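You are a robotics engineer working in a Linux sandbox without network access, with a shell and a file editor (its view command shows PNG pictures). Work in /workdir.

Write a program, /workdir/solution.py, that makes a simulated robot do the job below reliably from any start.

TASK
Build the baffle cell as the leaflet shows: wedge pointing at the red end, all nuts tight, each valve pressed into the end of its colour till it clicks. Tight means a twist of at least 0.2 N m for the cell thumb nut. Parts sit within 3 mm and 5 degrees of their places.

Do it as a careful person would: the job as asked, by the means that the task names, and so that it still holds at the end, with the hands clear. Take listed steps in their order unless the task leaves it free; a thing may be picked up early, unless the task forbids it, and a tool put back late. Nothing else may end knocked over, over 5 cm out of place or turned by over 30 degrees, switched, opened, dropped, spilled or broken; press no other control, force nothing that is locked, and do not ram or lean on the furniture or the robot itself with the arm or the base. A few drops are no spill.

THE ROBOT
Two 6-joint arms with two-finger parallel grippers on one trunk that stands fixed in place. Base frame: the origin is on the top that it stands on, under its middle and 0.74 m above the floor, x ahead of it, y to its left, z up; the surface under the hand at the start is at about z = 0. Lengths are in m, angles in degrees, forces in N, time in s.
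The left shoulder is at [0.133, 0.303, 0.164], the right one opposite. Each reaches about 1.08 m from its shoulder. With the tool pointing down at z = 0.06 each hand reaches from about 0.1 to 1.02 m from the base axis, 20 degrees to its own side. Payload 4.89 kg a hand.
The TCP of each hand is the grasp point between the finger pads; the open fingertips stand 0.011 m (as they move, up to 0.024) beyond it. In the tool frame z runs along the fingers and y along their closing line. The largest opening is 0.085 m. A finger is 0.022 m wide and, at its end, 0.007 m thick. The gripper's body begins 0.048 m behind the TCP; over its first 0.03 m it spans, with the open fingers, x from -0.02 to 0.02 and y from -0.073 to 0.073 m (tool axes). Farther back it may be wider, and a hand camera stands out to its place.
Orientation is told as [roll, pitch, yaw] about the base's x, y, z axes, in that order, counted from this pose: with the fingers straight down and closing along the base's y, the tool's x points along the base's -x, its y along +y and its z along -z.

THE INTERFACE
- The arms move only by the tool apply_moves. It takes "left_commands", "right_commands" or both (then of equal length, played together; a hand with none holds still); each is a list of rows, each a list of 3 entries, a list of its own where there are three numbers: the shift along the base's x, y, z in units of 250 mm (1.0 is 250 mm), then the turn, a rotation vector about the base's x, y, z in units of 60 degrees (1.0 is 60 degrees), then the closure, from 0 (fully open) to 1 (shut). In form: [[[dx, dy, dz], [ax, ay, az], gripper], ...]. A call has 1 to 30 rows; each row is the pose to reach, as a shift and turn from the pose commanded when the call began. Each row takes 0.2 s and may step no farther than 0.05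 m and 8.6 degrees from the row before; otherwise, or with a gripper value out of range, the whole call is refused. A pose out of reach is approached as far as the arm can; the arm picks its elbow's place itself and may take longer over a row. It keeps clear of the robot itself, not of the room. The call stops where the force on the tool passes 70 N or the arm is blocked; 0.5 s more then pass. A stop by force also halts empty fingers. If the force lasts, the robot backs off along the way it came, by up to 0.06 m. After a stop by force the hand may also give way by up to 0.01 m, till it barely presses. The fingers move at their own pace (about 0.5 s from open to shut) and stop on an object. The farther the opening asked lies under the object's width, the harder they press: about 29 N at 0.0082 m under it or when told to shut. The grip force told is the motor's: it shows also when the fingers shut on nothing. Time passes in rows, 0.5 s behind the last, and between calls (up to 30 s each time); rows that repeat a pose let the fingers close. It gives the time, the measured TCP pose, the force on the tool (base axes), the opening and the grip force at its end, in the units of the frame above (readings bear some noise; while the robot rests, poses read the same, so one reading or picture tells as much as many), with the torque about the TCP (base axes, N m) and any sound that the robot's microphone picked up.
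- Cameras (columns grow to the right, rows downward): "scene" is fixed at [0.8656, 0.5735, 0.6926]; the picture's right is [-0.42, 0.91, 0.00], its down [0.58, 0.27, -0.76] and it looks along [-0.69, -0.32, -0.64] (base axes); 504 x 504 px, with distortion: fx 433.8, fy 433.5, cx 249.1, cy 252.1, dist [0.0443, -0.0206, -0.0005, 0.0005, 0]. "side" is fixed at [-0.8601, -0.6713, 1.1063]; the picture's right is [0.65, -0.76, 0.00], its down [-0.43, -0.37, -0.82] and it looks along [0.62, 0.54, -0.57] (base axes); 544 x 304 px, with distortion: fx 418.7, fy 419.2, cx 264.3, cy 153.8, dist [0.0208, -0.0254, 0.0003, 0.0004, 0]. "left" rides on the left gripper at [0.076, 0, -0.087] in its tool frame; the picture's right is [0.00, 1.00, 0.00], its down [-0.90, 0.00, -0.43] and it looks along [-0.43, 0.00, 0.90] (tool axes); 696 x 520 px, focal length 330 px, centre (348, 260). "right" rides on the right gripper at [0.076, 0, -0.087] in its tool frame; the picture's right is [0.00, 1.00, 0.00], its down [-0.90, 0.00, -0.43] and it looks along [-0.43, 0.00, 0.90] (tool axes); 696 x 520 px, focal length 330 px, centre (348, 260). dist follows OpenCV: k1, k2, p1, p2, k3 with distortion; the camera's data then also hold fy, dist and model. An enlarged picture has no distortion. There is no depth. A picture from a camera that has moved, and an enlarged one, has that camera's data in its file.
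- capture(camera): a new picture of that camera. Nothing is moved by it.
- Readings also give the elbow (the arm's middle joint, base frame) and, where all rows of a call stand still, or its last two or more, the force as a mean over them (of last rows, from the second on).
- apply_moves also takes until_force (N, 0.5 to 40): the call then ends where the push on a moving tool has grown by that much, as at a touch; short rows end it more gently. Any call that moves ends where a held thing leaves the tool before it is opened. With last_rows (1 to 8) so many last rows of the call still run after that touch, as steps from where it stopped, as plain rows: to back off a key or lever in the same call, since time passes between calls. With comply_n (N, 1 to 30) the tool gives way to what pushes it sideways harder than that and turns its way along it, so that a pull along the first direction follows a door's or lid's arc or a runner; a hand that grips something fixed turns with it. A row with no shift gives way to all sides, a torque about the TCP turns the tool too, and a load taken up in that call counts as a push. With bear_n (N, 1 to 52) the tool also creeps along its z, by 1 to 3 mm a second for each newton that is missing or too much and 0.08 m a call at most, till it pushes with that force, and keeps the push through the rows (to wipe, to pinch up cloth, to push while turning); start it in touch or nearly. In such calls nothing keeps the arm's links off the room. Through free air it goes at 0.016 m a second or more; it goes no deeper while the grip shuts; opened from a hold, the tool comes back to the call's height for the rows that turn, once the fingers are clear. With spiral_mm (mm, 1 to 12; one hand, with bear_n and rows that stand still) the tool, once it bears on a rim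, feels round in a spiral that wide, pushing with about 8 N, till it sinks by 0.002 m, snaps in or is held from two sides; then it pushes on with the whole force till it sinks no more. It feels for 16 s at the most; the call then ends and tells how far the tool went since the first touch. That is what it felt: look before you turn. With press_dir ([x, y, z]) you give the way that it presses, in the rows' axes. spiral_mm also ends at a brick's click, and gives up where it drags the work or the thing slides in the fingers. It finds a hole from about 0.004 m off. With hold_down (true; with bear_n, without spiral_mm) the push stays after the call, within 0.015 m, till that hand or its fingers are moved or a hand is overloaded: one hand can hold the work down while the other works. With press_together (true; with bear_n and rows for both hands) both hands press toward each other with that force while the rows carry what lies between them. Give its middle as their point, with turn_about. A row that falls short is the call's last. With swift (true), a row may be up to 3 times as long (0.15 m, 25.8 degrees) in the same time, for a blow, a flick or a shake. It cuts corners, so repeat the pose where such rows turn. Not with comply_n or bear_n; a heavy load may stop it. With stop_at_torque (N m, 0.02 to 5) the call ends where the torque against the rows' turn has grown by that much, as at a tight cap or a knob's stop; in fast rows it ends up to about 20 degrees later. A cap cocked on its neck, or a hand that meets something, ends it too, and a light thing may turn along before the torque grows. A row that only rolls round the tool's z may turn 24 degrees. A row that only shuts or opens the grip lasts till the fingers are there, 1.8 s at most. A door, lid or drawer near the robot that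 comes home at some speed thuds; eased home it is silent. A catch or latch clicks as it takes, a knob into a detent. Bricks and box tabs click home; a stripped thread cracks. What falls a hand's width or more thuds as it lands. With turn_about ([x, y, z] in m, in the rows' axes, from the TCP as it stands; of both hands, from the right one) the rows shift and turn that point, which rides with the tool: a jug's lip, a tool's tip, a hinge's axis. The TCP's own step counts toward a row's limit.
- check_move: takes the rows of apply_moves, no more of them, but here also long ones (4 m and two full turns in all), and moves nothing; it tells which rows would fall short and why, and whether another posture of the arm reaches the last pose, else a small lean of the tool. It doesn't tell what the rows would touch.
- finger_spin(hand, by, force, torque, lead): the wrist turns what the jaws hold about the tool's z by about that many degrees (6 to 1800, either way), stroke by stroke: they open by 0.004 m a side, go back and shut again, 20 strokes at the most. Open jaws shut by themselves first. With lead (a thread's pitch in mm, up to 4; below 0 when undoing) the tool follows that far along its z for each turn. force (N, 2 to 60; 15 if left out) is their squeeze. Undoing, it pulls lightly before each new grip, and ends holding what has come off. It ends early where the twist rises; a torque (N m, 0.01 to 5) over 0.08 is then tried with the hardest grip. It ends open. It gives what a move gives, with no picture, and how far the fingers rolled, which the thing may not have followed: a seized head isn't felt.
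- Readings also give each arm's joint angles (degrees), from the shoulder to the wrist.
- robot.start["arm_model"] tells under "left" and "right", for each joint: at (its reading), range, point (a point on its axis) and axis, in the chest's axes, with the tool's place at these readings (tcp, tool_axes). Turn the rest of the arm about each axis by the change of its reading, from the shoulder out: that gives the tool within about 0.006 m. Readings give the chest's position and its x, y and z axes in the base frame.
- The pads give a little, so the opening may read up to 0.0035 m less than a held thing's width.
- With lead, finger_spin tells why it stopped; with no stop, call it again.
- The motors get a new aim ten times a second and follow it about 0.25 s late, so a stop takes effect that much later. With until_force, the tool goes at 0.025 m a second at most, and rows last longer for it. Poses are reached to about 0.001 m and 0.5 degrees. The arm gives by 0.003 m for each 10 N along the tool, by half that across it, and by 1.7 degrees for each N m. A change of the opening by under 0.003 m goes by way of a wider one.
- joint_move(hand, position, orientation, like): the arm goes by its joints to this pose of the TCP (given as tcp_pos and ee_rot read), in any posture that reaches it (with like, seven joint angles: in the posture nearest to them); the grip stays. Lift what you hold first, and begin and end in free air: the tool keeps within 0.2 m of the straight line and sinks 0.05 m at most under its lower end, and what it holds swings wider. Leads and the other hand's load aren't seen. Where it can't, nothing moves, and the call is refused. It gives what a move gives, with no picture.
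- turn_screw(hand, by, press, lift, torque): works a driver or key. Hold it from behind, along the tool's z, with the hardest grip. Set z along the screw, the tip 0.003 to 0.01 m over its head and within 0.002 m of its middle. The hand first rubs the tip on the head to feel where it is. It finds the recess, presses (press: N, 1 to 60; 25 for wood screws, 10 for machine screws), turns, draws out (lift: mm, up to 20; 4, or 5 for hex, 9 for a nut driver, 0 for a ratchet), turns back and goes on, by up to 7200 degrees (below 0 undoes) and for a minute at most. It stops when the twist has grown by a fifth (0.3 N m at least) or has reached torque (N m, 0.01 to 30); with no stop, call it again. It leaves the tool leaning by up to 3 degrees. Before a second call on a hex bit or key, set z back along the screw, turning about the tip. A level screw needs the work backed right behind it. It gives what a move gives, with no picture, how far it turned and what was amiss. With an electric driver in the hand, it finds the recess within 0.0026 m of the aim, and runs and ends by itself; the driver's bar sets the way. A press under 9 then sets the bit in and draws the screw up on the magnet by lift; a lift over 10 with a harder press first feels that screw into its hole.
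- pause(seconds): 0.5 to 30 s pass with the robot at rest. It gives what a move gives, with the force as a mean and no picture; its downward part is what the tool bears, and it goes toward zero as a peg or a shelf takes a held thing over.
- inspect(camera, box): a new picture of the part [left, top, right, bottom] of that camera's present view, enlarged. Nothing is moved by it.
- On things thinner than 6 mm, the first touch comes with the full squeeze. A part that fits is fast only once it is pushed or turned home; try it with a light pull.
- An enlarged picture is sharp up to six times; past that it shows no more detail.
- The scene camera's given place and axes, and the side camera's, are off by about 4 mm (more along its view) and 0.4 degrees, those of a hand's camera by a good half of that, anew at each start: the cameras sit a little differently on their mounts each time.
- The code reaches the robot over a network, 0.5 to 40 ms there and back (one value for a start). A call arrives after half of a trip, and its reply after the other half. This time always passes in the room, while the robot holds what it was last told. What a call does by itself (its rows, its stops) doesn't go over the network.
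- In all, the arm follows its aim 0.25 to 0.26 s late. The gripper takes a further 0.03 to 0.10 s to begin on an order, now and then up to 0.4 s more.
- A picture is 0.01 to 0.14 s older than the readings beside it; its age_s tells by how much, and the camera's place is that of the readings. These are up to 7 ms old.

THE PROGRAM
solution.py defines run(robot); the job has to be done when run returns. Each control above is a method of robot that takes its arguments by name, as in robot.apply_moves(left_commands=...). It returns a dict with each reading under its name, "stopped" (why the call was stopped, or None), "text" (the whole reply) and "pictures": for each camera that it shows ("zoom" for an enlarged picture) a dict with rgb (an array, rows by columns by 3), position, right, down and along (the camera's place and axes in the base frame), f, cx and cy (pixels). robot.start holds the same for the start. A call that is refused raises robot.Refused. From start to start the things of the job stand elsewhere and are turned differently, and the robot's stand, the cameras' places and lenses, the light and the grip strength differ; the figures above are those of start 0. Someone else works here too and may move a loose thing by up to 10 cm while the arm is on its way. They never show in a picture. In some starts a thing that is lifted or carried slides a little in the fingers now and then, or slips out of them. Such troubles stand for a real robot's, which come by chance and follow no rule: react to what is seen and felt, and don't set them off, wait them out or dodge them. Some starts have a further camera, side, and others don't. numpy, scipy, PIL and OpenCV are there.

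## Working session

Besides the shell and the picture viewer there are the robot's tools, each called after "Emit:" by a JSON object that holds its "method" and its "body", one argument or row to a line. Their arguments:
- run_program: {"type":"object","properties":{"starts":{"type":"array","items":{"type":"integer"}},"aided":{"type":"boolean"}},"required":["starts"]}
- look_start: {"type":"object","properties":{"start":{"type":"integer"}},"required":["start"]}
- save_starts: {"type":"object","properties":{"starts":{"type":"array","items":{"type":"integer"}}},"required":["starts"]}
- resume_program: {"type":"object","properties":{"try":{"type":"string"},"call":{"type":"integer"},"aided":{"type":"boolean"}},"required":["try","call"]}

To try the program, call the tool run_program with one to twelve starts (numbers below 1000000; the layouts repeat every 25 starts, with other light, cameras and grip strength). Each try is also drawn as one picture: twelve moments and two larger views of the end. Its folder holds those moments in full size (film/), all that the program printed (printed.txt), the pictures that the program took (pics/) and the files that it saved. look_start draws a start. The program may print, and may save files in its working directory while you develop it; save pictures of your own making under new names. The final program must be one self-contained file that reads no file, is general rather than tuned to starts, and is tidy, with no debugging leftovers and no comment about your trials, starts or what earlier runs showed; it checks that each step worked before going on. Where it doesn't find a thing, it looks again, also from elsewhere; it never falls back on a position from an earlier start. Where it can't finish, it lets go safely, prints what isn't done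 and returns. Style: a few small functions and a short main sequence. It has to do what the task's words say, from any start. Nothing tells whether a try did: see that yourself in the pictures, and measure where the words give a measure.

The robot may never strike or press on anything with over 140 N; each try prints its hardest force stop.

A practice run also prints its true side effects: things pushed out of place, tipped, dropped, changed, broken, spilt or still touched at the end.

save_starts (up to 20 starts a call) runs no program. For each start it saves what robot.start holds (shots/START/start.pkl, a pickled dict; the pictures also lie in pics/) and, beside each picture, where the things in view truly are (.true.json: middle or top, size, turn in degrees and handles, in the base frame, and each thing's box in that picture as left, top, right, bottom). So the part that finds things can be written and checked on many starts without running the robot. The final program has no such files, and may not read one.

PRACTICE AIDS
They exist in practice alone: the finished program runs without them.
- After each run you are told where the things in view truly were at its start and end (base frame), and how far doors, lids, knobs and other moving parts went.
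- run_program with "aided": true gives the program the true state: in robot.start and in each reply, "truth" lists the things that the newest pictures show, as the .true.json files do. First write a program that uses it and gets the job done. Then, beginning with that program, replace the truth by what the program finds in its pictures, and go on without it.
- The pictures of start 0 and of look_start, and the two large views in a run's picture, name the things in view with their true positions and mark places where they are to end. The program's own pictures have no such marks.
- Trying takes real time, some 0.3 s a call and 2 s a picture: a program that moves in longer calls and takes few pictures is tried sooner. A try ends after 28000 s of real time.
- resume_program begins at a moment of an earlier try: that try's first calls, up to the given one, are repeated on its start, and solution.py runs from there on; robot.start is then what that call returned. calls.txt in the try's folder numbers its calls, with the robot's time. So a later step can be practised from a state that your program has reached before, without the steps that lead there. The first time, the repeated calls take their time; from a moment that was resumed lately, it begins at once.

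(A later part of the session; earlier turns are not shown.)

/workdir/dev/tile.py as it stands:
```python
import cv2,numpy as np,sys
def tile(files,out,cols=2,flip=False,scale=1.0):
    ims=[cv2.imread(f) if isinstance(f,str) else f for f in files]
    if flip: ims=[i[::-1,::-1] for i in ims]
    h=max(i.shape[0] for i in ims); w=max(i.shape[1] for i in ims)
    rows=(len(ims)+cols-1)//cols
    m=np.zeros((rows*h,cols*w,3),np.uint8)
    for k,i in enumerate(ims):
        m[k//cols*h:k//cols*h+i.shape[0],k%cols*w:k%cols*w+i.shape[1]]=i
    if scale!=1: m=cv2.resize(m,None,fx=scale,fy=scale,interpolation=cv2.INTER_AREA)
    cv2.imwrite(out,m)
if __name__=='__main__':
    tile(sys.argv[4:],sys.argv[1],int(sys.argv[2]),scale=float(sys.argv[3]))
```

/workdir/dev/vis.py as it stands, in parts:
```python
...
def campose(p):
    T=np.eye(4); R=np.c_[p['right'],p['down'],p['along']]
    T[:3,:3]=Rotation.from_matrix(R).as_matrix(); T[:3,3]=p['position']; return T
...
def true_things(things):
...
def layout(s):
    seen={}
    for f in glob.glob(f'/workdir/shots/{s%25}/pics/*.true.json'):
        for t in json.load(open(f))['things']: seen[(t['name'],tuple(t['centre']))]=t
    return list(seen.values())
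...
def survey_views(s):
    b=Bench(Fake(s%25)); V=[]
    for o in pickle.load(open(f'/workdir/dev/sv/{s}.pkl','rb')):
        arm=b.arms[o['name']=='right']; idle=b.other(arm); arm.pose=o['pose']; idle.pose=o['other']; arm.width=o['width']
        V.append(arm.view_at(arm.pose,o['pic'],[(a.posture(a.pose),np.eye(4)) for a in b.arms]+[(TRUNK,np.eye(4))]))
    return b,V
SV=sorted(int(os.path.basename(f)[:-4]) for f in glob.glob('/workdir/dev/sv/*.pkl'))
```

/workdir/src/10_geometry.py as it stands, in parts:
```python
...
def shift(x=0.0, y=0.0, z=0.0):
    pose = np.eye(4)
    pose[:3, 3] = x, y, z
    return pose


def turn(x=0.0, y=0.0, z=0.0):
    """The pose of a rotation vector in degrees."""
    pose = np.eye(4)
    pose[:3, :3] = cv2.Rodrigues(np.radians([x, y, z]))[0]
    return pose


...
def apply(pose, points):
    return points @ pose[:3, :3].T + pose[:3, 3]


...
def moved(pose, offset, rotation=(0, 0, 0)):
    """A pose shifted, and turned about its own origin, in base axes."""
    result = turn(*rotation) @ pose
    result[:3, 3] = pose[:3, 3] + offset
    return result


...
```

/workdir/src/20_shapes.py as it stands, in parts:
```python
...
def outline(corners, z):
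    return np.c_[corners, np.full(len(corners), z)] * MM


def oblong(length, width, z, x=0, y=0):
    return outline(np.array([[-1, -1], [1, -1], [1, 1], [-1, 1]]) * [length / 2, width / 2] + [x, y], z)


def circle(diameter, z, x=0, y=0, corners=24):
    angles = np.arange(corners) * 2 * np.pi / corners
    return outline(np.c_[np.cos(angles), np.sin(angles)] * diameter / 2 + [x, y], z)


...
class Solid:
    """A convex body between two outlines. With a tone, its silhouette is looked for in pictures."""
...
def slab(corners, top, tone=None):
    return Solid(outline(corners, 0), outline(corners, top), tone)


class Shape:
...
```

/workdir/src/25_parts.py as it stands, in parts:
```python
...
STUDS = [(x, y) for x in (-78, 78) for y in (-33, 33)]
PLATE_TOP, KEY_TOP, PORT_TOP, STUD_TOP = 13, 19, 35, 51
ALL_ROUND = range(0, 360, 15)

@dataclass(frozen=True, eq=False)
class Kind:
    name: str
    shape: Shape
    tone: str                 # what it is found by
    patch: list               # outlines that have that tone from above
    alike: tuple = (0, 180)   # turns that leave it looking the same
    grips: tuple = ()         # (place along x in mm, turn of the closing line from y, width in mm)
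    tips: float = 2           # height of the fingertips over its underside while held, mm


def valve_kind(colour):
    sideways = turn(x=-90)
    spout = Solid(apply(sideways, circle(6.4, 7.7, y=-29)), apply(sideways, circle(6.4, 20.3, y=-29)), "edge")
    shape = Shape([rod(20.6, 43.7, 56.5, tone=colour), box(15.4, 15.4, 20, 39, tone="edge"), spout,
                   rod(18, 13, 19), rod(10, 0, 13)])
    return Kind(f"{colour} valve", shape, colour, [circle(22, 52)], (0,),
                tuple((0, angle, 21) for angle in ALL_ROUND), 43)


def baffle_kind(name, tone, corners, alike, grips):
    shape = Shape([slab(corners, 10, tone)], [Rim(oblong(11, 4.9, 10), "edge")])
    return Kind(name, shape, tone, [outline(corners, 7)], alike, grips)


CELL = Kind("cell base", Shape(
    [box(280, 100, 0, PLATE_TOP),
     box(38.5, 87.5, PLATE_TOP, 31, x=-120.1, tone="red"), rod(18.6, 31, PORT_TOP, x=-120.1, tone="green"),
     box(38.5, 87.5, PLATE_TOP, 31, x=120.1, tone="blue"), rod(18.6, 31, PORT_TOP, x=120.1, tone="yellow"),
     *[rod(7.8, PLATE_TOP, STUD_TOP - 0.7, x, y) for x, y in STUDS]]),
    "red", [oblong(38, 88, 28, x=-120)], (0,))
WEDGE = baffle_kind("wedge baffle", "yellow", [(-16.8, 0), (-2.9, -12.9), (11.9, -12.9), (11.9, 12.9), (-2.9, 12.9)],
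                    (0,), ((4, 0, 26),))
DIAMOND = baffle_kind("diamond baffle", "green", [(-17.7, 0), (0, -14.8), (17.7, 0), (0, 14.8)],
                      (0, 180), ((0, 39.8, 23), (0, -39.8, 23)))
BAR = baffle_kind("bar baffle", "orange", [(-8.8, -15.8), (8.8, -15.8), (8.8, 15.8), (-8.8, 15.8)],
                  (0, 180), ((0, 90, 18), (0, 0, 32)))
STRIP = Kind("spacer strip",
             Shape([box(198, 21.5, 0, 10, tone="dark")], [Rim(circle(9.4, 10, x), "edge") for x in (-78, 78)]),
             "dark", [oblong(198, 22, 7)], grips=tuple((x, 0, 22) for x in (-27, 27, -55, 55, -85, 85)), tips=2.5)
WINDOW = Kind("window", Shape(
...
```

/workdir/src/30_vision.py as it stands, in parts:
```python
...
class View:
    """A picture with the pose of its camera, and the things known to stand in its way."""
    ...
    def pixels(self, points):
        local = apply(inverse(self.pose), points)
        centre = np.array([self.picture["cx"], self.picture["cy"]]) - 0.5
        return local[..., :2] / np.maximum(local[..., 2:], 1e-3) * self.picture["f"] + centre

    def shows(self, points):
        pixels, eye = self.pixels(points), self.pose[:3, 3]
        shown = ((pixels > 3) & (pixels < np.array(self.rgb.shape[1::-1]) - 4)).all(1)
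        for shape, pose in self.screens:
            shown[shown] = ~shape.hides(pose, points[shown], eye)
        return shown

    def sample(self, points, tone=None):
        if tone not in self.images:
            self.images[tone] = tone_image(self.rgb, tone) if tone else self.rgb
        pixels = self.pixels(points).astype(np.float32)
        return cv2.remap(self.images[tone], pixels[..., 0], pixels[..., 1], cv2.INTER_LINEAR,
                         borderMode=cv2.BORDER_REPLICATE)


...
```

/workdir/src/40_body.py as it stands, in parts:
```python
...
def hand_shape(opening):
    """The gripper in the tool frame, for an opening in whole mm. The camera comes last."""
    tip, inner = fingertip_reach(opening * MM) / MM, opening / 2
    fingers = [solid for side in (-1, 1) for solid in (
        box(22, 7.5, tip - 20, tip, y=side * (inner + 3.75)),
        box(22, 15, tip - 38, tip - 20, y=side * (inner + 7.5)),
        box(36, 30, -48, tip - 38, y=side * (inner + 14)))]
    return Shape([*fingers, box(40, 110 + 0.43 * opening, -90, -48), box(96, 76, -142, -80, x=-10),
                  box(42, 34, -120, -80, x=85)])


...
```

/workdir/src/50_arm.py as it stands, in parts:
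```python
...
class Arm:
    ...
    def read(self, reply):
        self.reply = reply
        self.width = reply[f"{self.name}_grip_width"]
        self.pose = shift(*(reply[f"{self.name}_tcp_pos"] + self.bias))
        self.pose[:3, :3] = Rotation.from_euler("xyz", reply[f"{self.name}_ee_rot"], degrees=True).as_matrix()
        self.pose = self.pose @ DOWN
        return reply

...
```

Emit:
{"method": "run_program", "body": {
  "starts": [4]
}}

```text
start 4: the program ran to its end; ended at 25 s after 24 calls; force stops 0; side effects: none; picture: runs/011_start4/film.png
truly, at the start (base frame, m): baffle cell base middle [0.264, 0.031, 0.026], turned -98.0 degrees; yellow wedge baffle middle [0.207, -0.317, 0.005], turned -104.0 degrees; green diamond baffle middle [0.143, -0.184, 0.005], turned -99.0 degrees; orange bar baffle middle [0.261, -0.247, 0.005], turned -18.0 degrees; black spacer strip middle [0.059, 0.197, 0.005], turned -117.0 degrees; black spacer strip middle [0.27, 0.309, 0.005], turned 95.0 degrees; clear cell window middle [0.392, 0.341, 0.015], turned 98.0 degrees; cell thumb nut middle [0.418, -0.126, 0.008], turned 73.0 degrees; cell thumb nut middle [0.347, -0.232, 0.008], turned -92.0 degrees; cell thumb nut middle [0.237, -0.4, 0.008], turned 86.0 degrees; cell thumb nut middle [0.506, -0.331, 0.008], turned 0.0 degrees; red cell valve middle [0.468, -0.046, 0.029], turned -180.0 degrees; blue cell valve middle [0.444, 0.174, 0.029], turned 84.0 degrees; leaflet middle [0.616, -0.027, 0.133], turned -89.0 degrees; fitting stand middle [0.425, 0.07, 0.01], turned -90.0 degrees; baffle logbook middle [0.595, 0.38, 0.007], turned -86.0 degrees
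truly, at the end (base frame, m): baffle cell base middle [0.264, 0.031, 0.026], turned -98.0 degrees; yellow wedge baffle middle [0.207, -0.317, 0.005], turned -104.0 degrees; green diamond baffle middle [0.143, -0.184, 0.005], turned -99.0 degrees; orange bar baffle middle [0.261, -0.247, 0.005], turned -18.0 degrees; black spacer strip middle [0.059, 0.197, 0.005], turned -117.0 degrees; black spacer strip middle [0.27, 0.309, 0.005], turned 95.0 degrees; clear cell window middle [0.392, 0.341, 0.015], turned 98.0 degrees; cell thumb nut middle [0.418, -0.126, 0.008], turned 73.0 degrees; cell thumb nut middle [0.347, -0.232, 0.008], turned -92.0 degrees; cell thumb nut middle [0.237, -0.4, 0.008], turned 86.0 degrees; cell thumb nut middle [0.506, -0.331, 0.008], turned 0.0 degrees; red cell valve middle [0.468, -0.046, 0.029], turned -180.0 degrees; blue cell valve middle [0.444, 0.174, 0.029], turned 84.0 degrees
True [[-1.   -0.    0.    0.4 ]
 [ 0.    0.    1.   -0.03]
 [-0.    1.   -0.    0.49]]
```

```bash
cd /workdir/dev; cat > t5.py <<'E'
from vis import *
H=pickle.load(open('hand.pkl','rb')); ims=[]
def wire(im,v,shape,pose):
    for s in shape.solids:
        h=cv2.convexHull(v.pixels(apply(pose,s.corners)).astype(np.float32)).astype(int); cv2.polylines(im,[h],True,(0,255,0),1)
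for h in H:
    v=View(h['pic'],campose(h['pic'])); im=(255*(h['pic']['rgb'][:,:,::-1]/255.)**0.55).astype(np.uint8).copy()
    wire(im,v,hand_shape(round(h['width']/MM)),h['pose']); ims.append(im); print(h['width'])
for h in H[::3]:
    v=View(h['own'],campose(h['own'])); im=(255*(h['own']['rgb'][:,:,::-1]/255.)**0.55).astype(np.uint8).copy()
    wire(im,v,Shape(hand_shape(round(h['width']/MM)).solids[:-2]),h['pose']); ims.append(im)
tile([ims[i] for i in (0,1,3,4,5,6)],'a.png',3,scale=0.9)
E
python3 t5.py
```

```text
0.0849
0.0445
0.0344
0.0224
0.0224
```

View /workdir/dev/a.png

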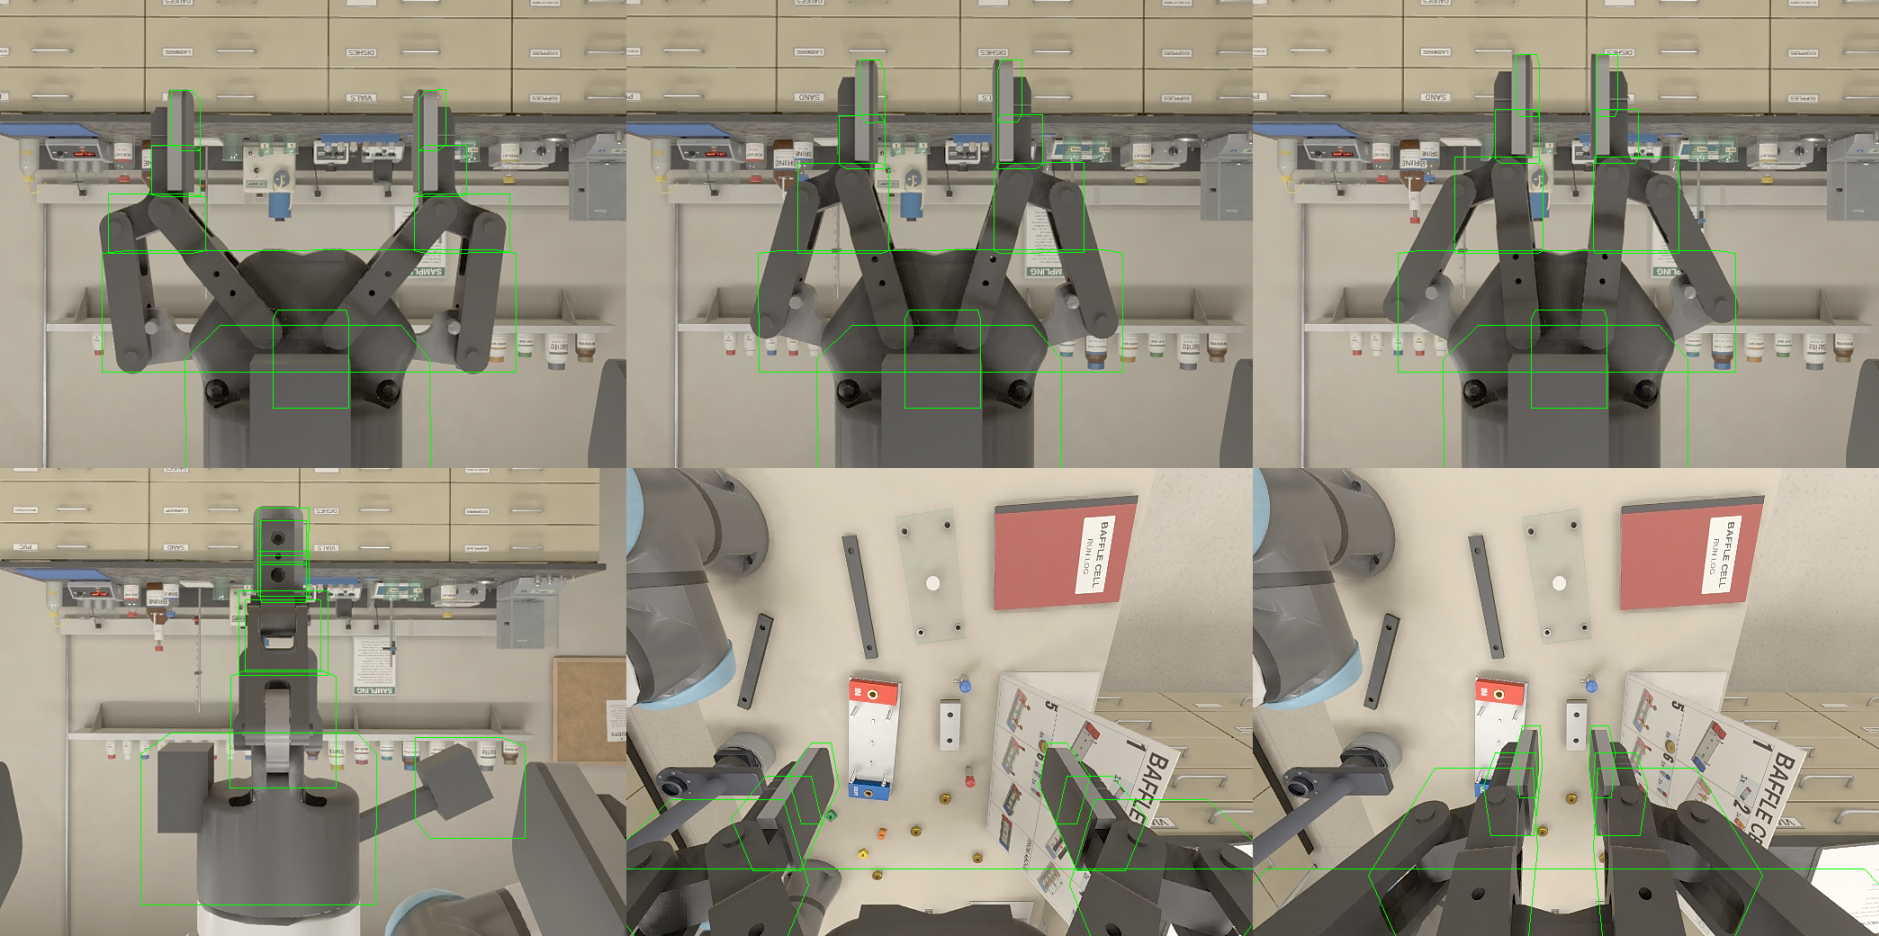

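```bash
cd /workdir; python3 - <<'E'
p='src/40_body.py'; s=open(p).read()
s=s.replace('''        box(22, 7.5, tip - 20, tip, y=side * (inner + 3.75)),
        box(22, 15, tip - 38, tip - 20, y=side * (inner + 7.5)),
        box(36, 30, -48, tip - 38, y=side * (inner + 14)))]
    return Shape([*fingers, box(40, 110 + 0.43 * opening, -90, -48), box(96, 76, -142, -80, x=-10),
                  box(42, 34, -120, -80, x=85)])''','''        box(22, 7.5, tip - 38, tip, y=side * (inner + 3.75)),
        box(17, 8, tip - 38, tip - 6, y=side * (inner + 11)),
        box(32, 33, -48, tip - 38, y=side * (inner + 16)))]
    return Shape([*fingers, box(40, 112 + 0.42 * opening, -92, -48), box(96, 76, -150, -78, x=-10),
                  box(42, 32, -118, -78, x=82)])''')
open(p,'w').write(s)
p='src/25_parts.py'; s=open(p).read()
a=s.index('@dataclass')
s=s[:a]+'''@dataclass(frozen=True, eq=False)
class Kind:
    name: str
    shape: Shape
    marks: list               # (tone, outline): the patches that it shows from above
    turns: range              # the turns to look for it in, degrees
    alike: tuple = (0, 180)   # the turns that leave it the same
    grips: tuple = ()         # (place along x in mm, turn of the closing line from y, width in mm)
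    tips: float = 2           # height of the fingertips over its underside while held, mm


def round_grips(width):
    return tuple((0, angle, width) for angle in ALL_ROUND)


def valve_kind(colour):
    sideways = turn(x=-90)
    spout = Solid(apply(sideways, circle(6.4, 7.7, y=-29)), apply(sideways, circle(6.4, 20.3, y=-29)), "edge")
    shape = Shape([rod(20.6, 43.7, 56.5, tone=colour), box(15.4, 15.4, 20, 39, tone="edge"), spout,
                   rod(18, 13, 19), rod(10, 0, 13)])
    return Kind(f"{colour} valve", shape, [(colour, circle(21, 52))], range(1), (0,), round_grips(21), tips=43)


def baffle_kind(name, tone, corners, alike, grips):
    shape = Shape([slab(corners, 10, tone)], [Rim(oblong(11, 4.9, 10), "edge")])
    return Kind(name, shape, [(tone, outline(corners, 7))], range(0, 360 // len(alike), 15), alike, grips)


CELL = Kind("cell base", Shape(
    [box(280, 100, 0, PLATE_TOP),
     box(38.5, 87.5, PLATE_TOP, 31, x=-120.1, tone="red"), rod(18.6, 31, PORT_TOP, x=-120.1, tone="green"),
     box(38.5, 87.5, PLATE_TOP, 31, x=120.1, tone="blue"), rod(18.6, 31, PORT_TOP, x=120.1, tone="yellow"),
     *[rod(7.8, PLATE_TOP, STUD_TOP - 0.7, x, y) for x, y in STUDS]]),
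    [("red", oblong(39, 88, 28, x=-120)), ("blue", oblong(39, 88, 28, x=120))], range(0, 360, 4), (0,))
WEDGE = baffle_kind("wedge baffle", "yellow", [(-16.8, 0), (-2.9, -12.9), (11.9, -12.9), (11.9, 12.9), (-2.9, 12.9)],
                    (0,), ((4, 0, 26),))
DIAMOND = baffle_kind("diamond baffle", "green", [(-17.7, 0), (0, -14.8), (17.7, 0), (0, 14.8)],
                      (0, 180), ((0, 39.8, 23), (0, -39.8, 23)))
BAR = baffle_kind("bar baffle", "orange", [(-8.8, -15.8), (8.8, -15.8), (8.8, 15.8), (-8.8, 15.8)],
                  (0, 180), ((0, 90, 18), (0, 0, 32)))
STRIP = Kind("spacer strip",
             Shape([box(198, 21.5, 0, 10, tone="dark")], [Rim(circle(9.4, 10, x), "edge") for x in (-78, 78)]),
             [("dark", oblong(198, 23, 7))], range(0, 180, 3), grips=((-27, 0, 22), (27, 0, 22)), tips=2.5)
WINDOW = Kind("window", Shape(
    [box(198, 88, 0, 4), rod(21.8, 4, 29.5), *[rod(12, 4, 12.5, x, y) for x, y in STUDS]],
    [Rim(circle(21.8, 29.5), "light"), *[Rim(circle(8.8, 12.5, x, y), "dark") for x, y in STUDS]]),
    [("glass", oblong(198, 88, 3)), ("light", circle(22, 28)), *[("dark", circle(10, 12, x, y)) for x, y in STUDS]],
    range(0, 180, 3), grips=round_grips(22), tips=10)
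NUT = Kind("thumb nut", Shape([rod(27, 5.5, 14.3, tone="yellow"), rod(16, 0, 5.5)], [Rim(circle(8.7, 15), "edge")]),
           [("brass", circle(27, 11))], range(1), tuple(ALL_ROUND), round_grips(27), tips=4)
RED_VALVE, BLUE_VALVE = valve_kind("red"), valve_kind("blue")
STAND = Kind("fitting stand", Shape([box(110, 40, 0, 20)]), [("metal", oblong(112, 42, 16))], range(0, 180, 5))
LEAFLET = Kind("leaflet", Shape([Solid(oblong(195, 420, 0, x=97.5), oblong(10, 420, 268, x=145))]),
               [("paper", oblong(14, 420, 4, x=7))], range(-30, 31), (0,))
'''
open(p,'w').write(s)
E
cat > src/35_plan_view.py <<'E'
# ---------------------------------------------------------------- finding things on the table

TILE = 2.5 * MM
GRID = np.stack(np.meshgrid(np.arange(-0.1, 0.7, TILE), np.arange(-0.6, 0.85, TILE), [0.0], indexing="ij"), -1)[:, :, 0]
# Colours are measured from the table's own. Strong ones: hue and its spread (degrees), full saturation.
HUES = {"red": (2, 12, 0.5), "orange": (30, 10, 0.4), "brass": (78, 22, 0.3), "yellow": (81, 8, 0.75),
        "green": (151, 20, 0.35), "blue": (-112, 20, 0.45)}
TINTS = {"table": (0, 0, 0.03), "metal": (-0.06, -0.115, 0.035), "paper": (-0.03, -0.065, 0.03),
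         "glass": (-0.042, 0, 0.018)}


def likeness(rgb, tone):
    """How much each pixel is of a tone, from 0 to 1. The table's colour is (1, 1, 1)."""
    light = rgb.mean(-1)
    u, v = (rgb[..., 0] - rgb[..., 1]) / (light + 0.02), (rgb[..., 1] - rgb[..., 2]) / (light + 0.02)
    if tone in HUES:
        hue, spread, full = HUES[tone]
        strength = np.clip(2 * np.hypot(u, v) / full - 1, 0, 1)
        return strength * np.exp(-0.5 * ((np.degrees(np.arctan2(v, u)) - hue) / spread) ** 2)
    if tone in TINTS:
        tint_u, tint_v, spread = TINTS[tone]
        return np.clip(5 * light - 2.5, 0, 1) * np.exp(-0.5 * ((u - tint_u) ** 2 + (v - tint_v) ** 2) / spread ** 2)
    return np.clip((0.8 - light) / 0.3 if tone == "dark" else (light - 1) / 0.3, 0, 1)


def paint(corners, origin, size):
    """The tiles that an outline covers, in a grid that starts at an origin."""
    canvas = np.zeros(size, np.uint8)
    cv2.fillConvexPoly(canvas, np.int32(np.round((corners[:, 1::-1] - origin[1::-1]) / TILE * 16)), 255, cv2.LINE_AA, 4)
    return np.float32(canvas / 255)


class PlanView:
    """The table from above, pieced together from some views."""

    def __init__(self, views):
        self.views, self.weights, self.colours, self.maps = views, [], [], {}
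        self.unclaimed = np.ones(GRID.shape[:2], np.float32)
        coarse = GRID[2::4, 2::4]
        for view in views:
            shown = np.uint8(view.shows(coarse.reshape(-1, 3))).reshape(coarse.shape[:2])
            shown = cv2.resize(shown, GRID.shape[1::-1], interpolation=cv2.INTER_NEAREST)
            steepness = view.pose[2, 3] / np.linalg.norm(GRID - view.pose[:3, 3], axis=-1)
            weight = np.float32(cv2.erode(shown, np.ones((5, 5))) * steepness ** 4)
            self.weights.append(weight)
            self.colours.append(view.rgb / np.median(view.sample(GRID)[weight > 0.3], 0))

    def map(self, tone, height):
        if (tone, height) not in self.maps:
            total = sum(weight * view.look_up(likeness(colours, tone), GRID + height * UP)
                        for view, colours, weight in zip(self.views, self.colours, self.weights))
            self.maps[tone, height] = total / (sum(self.weights) + 1e-3)
        return self.maps[tone, height] * self.unclaimed

    def claim(self, kind, pose):
        """Leave a known thing's patches out of further searches."""
        for tone, corners in kind.marks:
            if tone != "glass":
                covered = paint(apply(pose, corners), GRID[0, 0], GRID.shape[:2])
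                self.unclaimed *= 1 - cv2.dilate(covered, np.ones((3, 3)))

    def response(self, tone, corners):
        """For each place: how much more an outline laid there has of a tone than its surroundings have."""
        half = int(np.abs(corners[:, :2]).max() / TILE) + 6
        inside = paint(corners, np.full(2, -half * TILE), (2 * half + 1, 2 * half + 1))
        around = cv2.dilate(inside, cv2.getStructuringElement(cv2.MORPH_ELLIPSE, (7, 7))) - inside
        return cv2.filter2D(self.map(tone, round(corners[0, 2], 3)), -1, inside / inside.sum() - around / around.sum(),
                            borderType=cv2.BORDER_CONSTANT)

    def find(self, kind, height=0.0):
        """The likeliest pose of a kind of thing whose underside is at a height, and how likely it is."""
        best = -1, None
        for angle in kind.turns:
            pose = shift(z=height) @ turn(z=angle)
            scores = np.mean([self.response(tone, apply(pose, corners)) for tone, corners in kind.marks], 0)
            place = np.unravel_index(scores.argmax(), scores.shape)
            if scores[place] > best[0]:
                best = scores[place], moved(pose, GRID[place])
        return best
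E
python3 - <<'E'
p='/workdir/src/30_vision.py'; s=open(p).read()
s=s.replace('''        pixels = self.pixels(points).astype(np.float32)
        return cv2.remap(self.images[tone], pixels[..., 0], pixels[..., 1], cv2.INTER_LINEAR,
                         borderMode=cv2.BORDER_REPLICATE)
''','''        return self.look_up(self.images[tone], points)

    def look_up(self, image, points):
        pixels = self.pixels(points).astype(np.float32)
        return cv2.remap(image, pixels[..., 0], pixels[..., 1], cv2.INTER_LINEAR, borderMode=cv2.BORDER_REPLICATE)
''')
open(p,'w').write(s)
E
cd dev; cat > t6.py <<'E'
from vis import *
import time
for s in SV:
    t0=time.time(); b,V=survey_views(s); T=true_things(layout(s)); pv=PlanView(V); out=[]
    for k,n in [(CELL,1),(LEAFLET,1),(STRIP,2),(WEDGE,1),(DIAMOND,1),(BAR,1),(NUT,4),(RED_VALVE,1),(BLUE_VALVE,1),(WINDOW,1),(STAND,1)]:
        r=''
        for i in range(n):
            sc,P=max((pv.find(k,h) for h in ((0.004,-0.02,-0.04) if 'valve' in k.name else (0,))),key=lambda a:a[0])
            t=min([t for t in T if t.kind is k],key=lambda t:gap(t.pose,P)[0])
            a=min(gap(t.pose,P@turn(z=x))[1] for x in k.alike) if len(k.turns)>1 else 0
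            r+=f"{sc*100:.0f}:{np.linalg.norm((t.pose-P)[:2,3])*1000:.0f}"+(f"/{a:.0f}" if len(k.turns)>1 else '')+(f"h{P[2,3]*1000:.0f}" if 'valve' in k.name else '')+' '; pv.claim(k,P)
        out.append(k.name[:3]+' '+r+(f"({pv.find(k)[0]*100:.0f})" ))
    print(s,' | '.join(out),round(time.time()-t0))
E
python3 t6.py
```

```text
100 cel 65:2/1 (25) | lea 43:178/5 (41) | spa 78:1/1 76:2/1 (49) | wed 76:1/3 (42) | dia 81:1/3 (48) | bar 78:0/8 (4) | thu 75:2 72:2 65:3 46:1 (46) | red 72:2h4 (50) | blu 72:1h4 (46) | win 45:1/1 (23) | fit 78:382/7 (53) 21
101 cel 63:2/1 (24) | lea 49:163/1 (36) | spa 83:2/1 80:4/1 (46) | wed 64:0/12 (43) | dia 81:2/1 (51) | bar 76:1/1 (4) | thu 74:2 70:2 69:1 66:1 (48) | red 73:2h4 (53) | blu 65:18h-40 (44) | win 46:3/0 (25) | fit 71:370/35 (68) 21
104 cel 55:1/2 (21) | lea 50:163/1 (40) | spa 79:3/1 72:1/0 (59) | wed 71:1/1 (13) | dia 78:1/6 (6) | bar 76:2/3 (3) | thu 68:1 67:3 66:4 39:1 (24) | red 64:10h-20 (42) | blu 52:1h4 (42) | win 38:2/1 (18) | fit 72:3/0 (64) 21
106 cel 63:2/1 (22) | lea 46:174/1 (47) | spa 77:3/1 57:4/2 (49) | wed 66:3/3 (16) | dia 72:2/4 (6) | bar 75:3/2 (4) | thu 70:2 70:3 60:3 52:4 (27) | red 70:2h4 (46) | blu 56:22h-20 (48) | win 45:2/1 (21) | fit 71:395/5 (68) 25
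107 cel 62:2/1 (22) | lea 55:164/1 (39) | spa 80:3/2 78:3/1 (48) | wed 73:4/4 (15) | dia 78:2/1 (4) | bar 77:5/4 (3) | thu 72:3 70:3 70:4 69:3 (28) | red 68:15h-40 (43) | blu 72:3h4 (50) | win 40:3/1 (18) | fit 72:4/1 (71) 25
108 cel 62:3/0 (24) | lea 49:169/0 (36) | spa 82:4/0 76:3/1 (52) | wed 77:4/4 (41) | dia 78:2/5 (47) | bar 79:4/6 (4) | thu 71:2 66:2 65:2 65:2 (46) | red 66:2h4 (48) | blu 64:2h4 (39) | win 39:3/1 (28) | fit 78:379/5 (63) 23
111 cel 60:3/1 (22) | lea 49:161/2 (36) | spa 78:2/0 77:2/1 (58) | wed 62:4/119 (12) | dia 80:2/5 (5) | bar 74:1/6 (3) | thu 71:2 70:2 70:3 70:2 (17) | red 66:1h4 (38) | blu 71:1h4 (41) | win 42:0/0 (18) | fit 68:488/22 (55) 22
113 cel 64:3/1 (22) | lea 46:176/1 (43) | spa 83:2/0 74:2/1 (59) | wed 69:4/130 (16) | dia 81:1/3 (6) | bar 73:1/7 (3) | thu 73:1 69:2 69:2 62:2 (18) | red 74:1h4 (34) | blu 70:3h4 (42) | win 37:1/1 (18) | fit 52:372/17 (48) 21
118 cel 55:2/2 (23) | lea 59:165/2 (38) | spa 77:2/1 63:3/2 (45) | wed 64:2/131 (18) | dia 73:3/3 (4) | bar 70:3/2 (4) | thu 69:2 66:2 66:3 54:5 (26) | red 68:3h4 (38) | blu 69:3h4 (43) | win 44:1/0 (18) | fit 70:0/0 (59) 20
120 cel 55:2/2 (23) | lea 55:164/0 (40) | spa 74:3/1 61:3/2 (43) | wed 66:2/4 (45) | dia 69:3/6 (50) | bar 70:0/1 (3) | thu 70:1 68:3 65:1 60:3 (48) | red 66:3h4 (52) | blu 66:1h4 (47) | win 46:2/0 (25) | fit 67:2/0 (64) 21
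122 cel 65:2/1 (21) | lea 54:167/1 (35) | spa 76:3/0 70:3/1 (51) | wed 76:2/8 (20) | dia 75:1/9 (7) | bar 70:2/2 (6) | thu 70:3 68:1 66:0 65:0 (27) | red 58:2h4 (50) | blu 66:0h4 (48) | win 41:2/1 (19) | fit 66:1/1 (49) 22
123 cel 63:2/2 (22) | lea 49:161/1 (38) | spa 78:3/1 66:2/1 (50) | wed 66:1/114 (16) | dia 71:2/4 (4) | bar 68:3/7 (4) | thu 70:2 66:3 63:2 59:2 (26) | red 68:3h4 (47) | blu 69:3h4 (49) | win 43:5/0 (18) | fit 68:382/5 (68) 24
```

```bash
cd /workdir; python3 - <<'E'
p='src/25_parts.py'; s=open(p).read()
s=s.replace('''STAND = Kind("fitting stand", Shape([box(110, 40, 0, 20)]), [("metal", oblong(112, 42, 16))], range(0, 180, 5))''','''STAND = Kind("fitting stand", Shape([box(110, 40, 0, 20)]),
             [("metal", oblong(112, 42, 16)), *[("dark", circle(12, 20, x)) for x in (-30, 30)]], range(0, 180, 6))''')
s=s.replace('''[("paper", oblong(14, 420, 4, x=7))], range(-30, 31), (0,))''','''[("paper", oblong(14, 420, 3, x=7)), ("table", oblong(14, 420, 0, x=-7))], range(-20, 21), (0,))''')
open(p,'w').write(s)
p='src/35_plan_view.py'; s=open(p).read()
s=s.replace('TILE = 2.5 * MM','TILE = 3 * MM').replace('"brass": (78, 22, 0.3)','"brass": (82, 28, 0.25)')
s=s.replace('''        self.unclaimed = np.ones(GRID.shape[:2], np.float32)
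''','')
s=s.replace('''[weight > 0.3], 0))

''','''[weight > 0.3], 0))
        self.unclaimed = np.ones(GRID.shape[:2], np.float32)
        self.on_table = np.clip(0.3 + 2 * cv2.GaussianBlur(self.map("table", 0), (0, 0), 0.03 / TILE), 0, 1)

''')
s=s.replace('''-1, inside / inside.sum() - around / around.sum(),
                            borderType=cv2.BORDER_CONSTANT)''','''-1,
                            inside / inside.sum() - 1.4 * around / around.sum(), borderType=cv2.BORDER_CONSTANT)''')
s=s.replace('''for tone, corners in kind.marks], 0)
''','''for tone, corners in kind.marks], 0)
            scores *= self.on_table
''')
s=s.replace("np.ones((5, 5))) * steep","np.ones((3, 3))) * steep")
open(p,'w').write(s)
E
cd dev; python3 t6.py
```

```text
100 cel 33:238/179 (30) | lea 17:649/5 (15) | spa 76:3/1 73:2/1 (29) | wed 71:1/3 (19) | dia 77:0/3 (14) | bar 78:1/8 (4) | thu 73:1 67:2 64:1 46:2 (14) | red 64:2h4 (21) | blu 69:1h4 (37) | win 41:2/1 (15) | fit 28:2/2 (19) 21
101 cel 31:243/179 (30) | lea 16:605/1 (15) | spa 80:1/1 77:4/1 (34) | wed 61:2/3 (17) | dia 77:2/1 (14) | bar 72:0/1 (3) | thu 69:2 69:1 65:2 63:2 (15) | red 68:2h4 (20) | blu 62:17h-40 (34) | win 44:3/0 (15) | fit 52:1/0 (17) 20
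104 cel 30:241/178 (27) | lea 19:644/1 (14) | spa 77:2/1 66:2/0 (56) | wed 12:285/119 (12) | dia 77:2/9 (3) | bar 70:3/3 (4) | thu 62:2 62:4 47:2 11:312 (9) | red 59:8h-20 (23) | blu 47:2h4 (31) | win 35:3/1 (13) | fit 49:4/0 (20) 18
106 cel 33:238/179 (30) | lea 15:596/1 (10) | spa 75:4/1 48:2/2 (37) | wed 15:176/27 (13) | dia 71:1/4 (3) | bar 70:2/2 (5) | thu 67:3 60:4 51:3 12:345 (6) | red 67:4h4 (27) | blu 46:673h4 (35) | win 42:2/1 (10) | fit 43:2/0 (19) 15
107 cel 34:238/179 (30) | lea 15:605/1 (11) | spa 78:1/2 74:2/2 (34) | wed 69:3/124 (15) | dia 76:3/1 (2) | bar 77:3/4 (5) | thu 69:2 67:2 65:3 11:261 (10) | red 62:17h-40 (24) | blu 66:2h4 (45) | win 38:2/1 (15) | fit 45:3/2 (22) 19
108 cel 32:241/180 (30) | lea 16:599/0 (14) | spa 79:4/0 68:4/1 (28) | wed 74:3/11 (15) | dia 76:4/5 (14) | bar 73:2/6 (4) | thu 68:3 63:2 62:3 16:513 (15) | red 64:2h4 (21) | blu 53:2h4 (31) | win 35:1/1 (13) | fit 39:1/0 (17) 16
111 cel 32:240/179 (29) | lea 19:629/2 (14) | spa 78:1/0 72:0/1 (55) | wed 60:1/1 (13) | dia 78:1/5 (2) | bar 72:1/6 (2) | thu 67:1 67:1 66:1 66:1 (9) | red 60:1h4 (21) | blu 67:1h4 (30) | win 32:2/0 (13) | fit 31:14/23 (21) 20
113 cel 34:242/179 (29) | lea 16:621/1 (13) | spa 81:2/0 71:2/1 (57) | wed 66:3/125 (16) | dia 76:1/3 (3) | bar 73:1/7 (2) | thu 70:2 68:1 65:2 65:0 (13) | red 56:1h4 (21) | blu 65:3h4 (35) | win 35:2/1 (12) | fit 30:9/24 (23) 19
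118 cel 30:238/178 (29) | lea 17:673/2 (13) | spa 74:2/1 57:3/2 (35) | wed 37:5/161 (18) | dia 72:2/3 (2) | bar 67:4/2 (6) | thu 67:2 64:4 63:2 51:4 (11) | red 63:2h4 (20) | blu 60:4h4 (39) | win 41:3/0 (11) | fit 47:1/0 (24) 19
120 cel 31:240/178 (26) | lea 16:607/0 (14) | spa 73:1/1 53:10/1 (27) | wed 63:2/4 (15) | dia 67:3/6 (14) | bar 68:3/1 (2) | thu 65:0 65:3 64:0 52:6 (15) | red 63:2h4 (27) | blu 61:2h4 (28) | win 42:1/0 (14) | fit 49:2/0 (19) 21
122 cel 34:241/179 (18) | lea 16:682/1 (11) | spa 74:0/0 68:3/1 (37) | wed 66:3/7 (19) | dia 71:1/9 (4) | bar 67:2/2 (4) | thu 66:2 64:1 63:1 62:1 (13) | red 54:1h4 (27) | blu 57:1h4 (38) | win 37:1/1 (11) | fit 41:1/2 (20) 20
123 cel 34:242/178 (31) | lea 17:655/1 (12) | spa 76:2/1 63:3/1 (35) | wed 64:2/126 (15) | dia 68:2/11 (2) | bar 66:2/7 (5) | thu 66:1 64:3 60:1 12:510 (9) | red 66:2h4 (27) | blu 64:1h4 (46) | win 40:4/0 (11) | fit 49:2/0 (19) 22
```

```bash
cd /workdir; python3 - <<'E'
p='src/35_plan_view.py'; s=open(p).read()
s=s.replace('''        self.on_table = np.clip(0.3 + 2 * cv2.GaussianBlur(self.map("table", 0), (0, 0), 0.03 / TILE), 0, 1)
''','''        self.unclaimed = np.clip(0.4 + 2 * cv2.GaussianBlur(self.map("table", 0), (0, 0), 0.03 / TILE), 0, 1)
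''')
s=s.replace('''            scores *= self.on_table
''','')
s=s.replace("steepness ** 4","steepness ** 3").replace("weight > 0.3]","weight > 0.4]")
s=s.replace('''    def response(self''','''    def favour(self, place):
        """Think less of what lies far from a place."""
        self.unclaimed *= np.clip(2 - np.linalg.norm(GRID - place, axis=-1) / 0.45, 0, 1)

    def response(self''')
open(p,'w').write(s)
p='dev/t6.py'; s=open(p).read()
s=s.replace("pv.claim(k,P)","pv.claim(k,P); k is CELL and pv.favour(P[:3,3])")
open(p,'w').write(s)
E
cd dev; python3 t6.py
```

```text
100 cel 56:2/1 (16) | lea 17:597/5 (9) | spa 76:3/1 73:2/1 (34) | wed 71:1/3 (19) | dia 77:0/3 (5) | bar 78:1/8 (3) | thu 72:1 67:2 64:1 48:2 (17) | red 63:2h4 (26) | blu 68:1h4 (40) | win 40:2/1 (14) | fit 30:2/2 (17) 17
101 cel 52:3/1 (16) | lea 16:605/1 (11) | spa 80:1/1 77:4/1 (28) | wed 61:2/3 (16) | dia 76:2/1 (4) | bar 72:0/1 (3) | thu 69:2 68:1 64:2 62:2 (17) | red 67:2h4 (23) | blu 61:17h-40 (35) | win 44:3/0 (11) | fit 54:2/0 (17) 18
104 cel 46:2/2 (15) | lea 18:644/1 (15) | spa 77:2/1 65:2/0 (40) | wed 67:2/119 (12) | dia 77:2/9 (3) | bar 71:2/3 (2) | thu 61:3 61:3 61:4 48:2 (11) | red 56:8h-20 (27) | blu 46:2h4 (32) | win 35:3/1 (12) | fit 49:4/0 (17) 14
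106 cel 54:2/1 (15) | lea 15:596/1 (10) | spa 75:1/1 49:2/2 (34) | wed 62:3/123 (15) | dia 71:1/4 (4) | bar 70:2/2 (2) | thu 67:3 66:1 60:4 51:3 (14) | red 66:4h4 (32) | blu 42:20h-40 (35) | win 41:2/1 (10) | fit 50:2/0 (14) 15
107 cel 54:2/1 (15) | lea 15:605/1 (14) | spa 78:1/2 74:2/2 (33) | wed 69:3/124 (14) | dia 76:3/1 (3) | bar 77:3/4 (2) | thu 68:2 67:2 65:3 63:2 (12) | red 62:17h-40 (29) | blu 65:2h4 (33) | win 38:2/1 (10) | fit 50:3/2 (15) 18
108 cel 54:1/0 (17) | lea 16:599/0 (8) | spa 79:4/0 69:4/1 (34) | wed 74:3/11 (14) | dia 76:4/5 (5) | bar 73:2/6 (4) | thu 68:3 67:1 62:2 62:3 (19) | red 64:2h4 (25) | blu 59:2h4 (31) | win 34:1/1 (10) | fit 45:1/0 (17) 19
111 cel 49:2/1 (13) | lea 19:616/2 (12) | spa 78:1/0 71:0/1 (33) | wed 60:1/1 (13) | dia 78:1/5 (3) | bar 72:1/6 (2) | thu 67:1 67:1 66:1 66:1 (8) | red 59:4h4 (25) | blu 66:1h4 (32) | win 39:2/0 (12) | fit 30:14/23 (18) 22
113 cel 51:2/1 (15) | lea 16:621/1 (13) | spa 81:2/0 71:2/1 (37) | wed 66:3/125 (15) | dia 76:1/3 (3) | bar 73:1/7 (2) | thu 69:2 68:1 65:2 65:0 (10) | red 62:1h4 (24) | blu 66:3h4 (35) | win 33:2/1 (10) | fit 30:9/24 (17) 20
118 cel 49:2/2 (15) | lea 15:630/2 (12) | spa 75:2/1 56:3/2 (31) | wed 62:2/131 (17) | dia 72:2/3 (2) | bar 66:4/2 (2) | thu 67:2 63:4 62:2 51:4 (13) | red 63:2h4 (25) | blu 63:4h4 (36) | win 41:3/0 (11) | fit 50:1/0 (15) 18
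120 cel 44:1/2 (16) | lea 17:3/0 (16) | spa 71:1/1 52:10/1 (26) | wed 63:2/4 (15) | dia 66:3/6 (3) | bar 67:3/1 (2) | thu 64:0 64:3 62:0 61:4 (9) | red 61:2h4 (31) | blu 60:2h4 (33) | win 42:1/0 (11) | fit 50:2/0 (16) 19
122 cel 47:2/1 (13) | lea 11:170/1 (10) | spa 74:0/0 66:3/1 (27) | wed 71:3/7 (19) | dia 71:1/9 (4) | bar 65:2/2 (5) | thu 65:2 63:1 62:1 60:1 (13) | red 52:1h4 (32) | blu 56:1h4 (39) | win 35:1/1 (11) | fit 44:1/2 (20) 20
123 cel 54:3/2 (15) | lea 15:628/1 (14) | spa 76:2/1 63:3/1 (32) | wed 64:2/126 (15) | dia 68:2/11 (2) | bar 66:2/7 (3) | thu 65:1 65:1 64:3 60:1 (14) | red 65:2h4 (32) | blu 63:1h4 (45) | win 39:4/0 (11) | fit 48:2/0 (16) 15
```

```bash
cd /workdir/dev; cat > t7.py <<'E'
from vis import *
ims=[]
for s in (100,104,122):
    b,V=survey_views(s); pv=PlanView(V)
    for tone in ('paper','table'):
        ims.append(cv2.cvtColor(np.uint8(255*np.clip(pv.map(tone,0)/pv.unclaimed,0,1))[::-1,::-1],cv2.COLOR_GRAY2BGR))
tile(ims,'a.png',2,scale=1.2)
E
python3 t7.py
```

```text
(no output)
```

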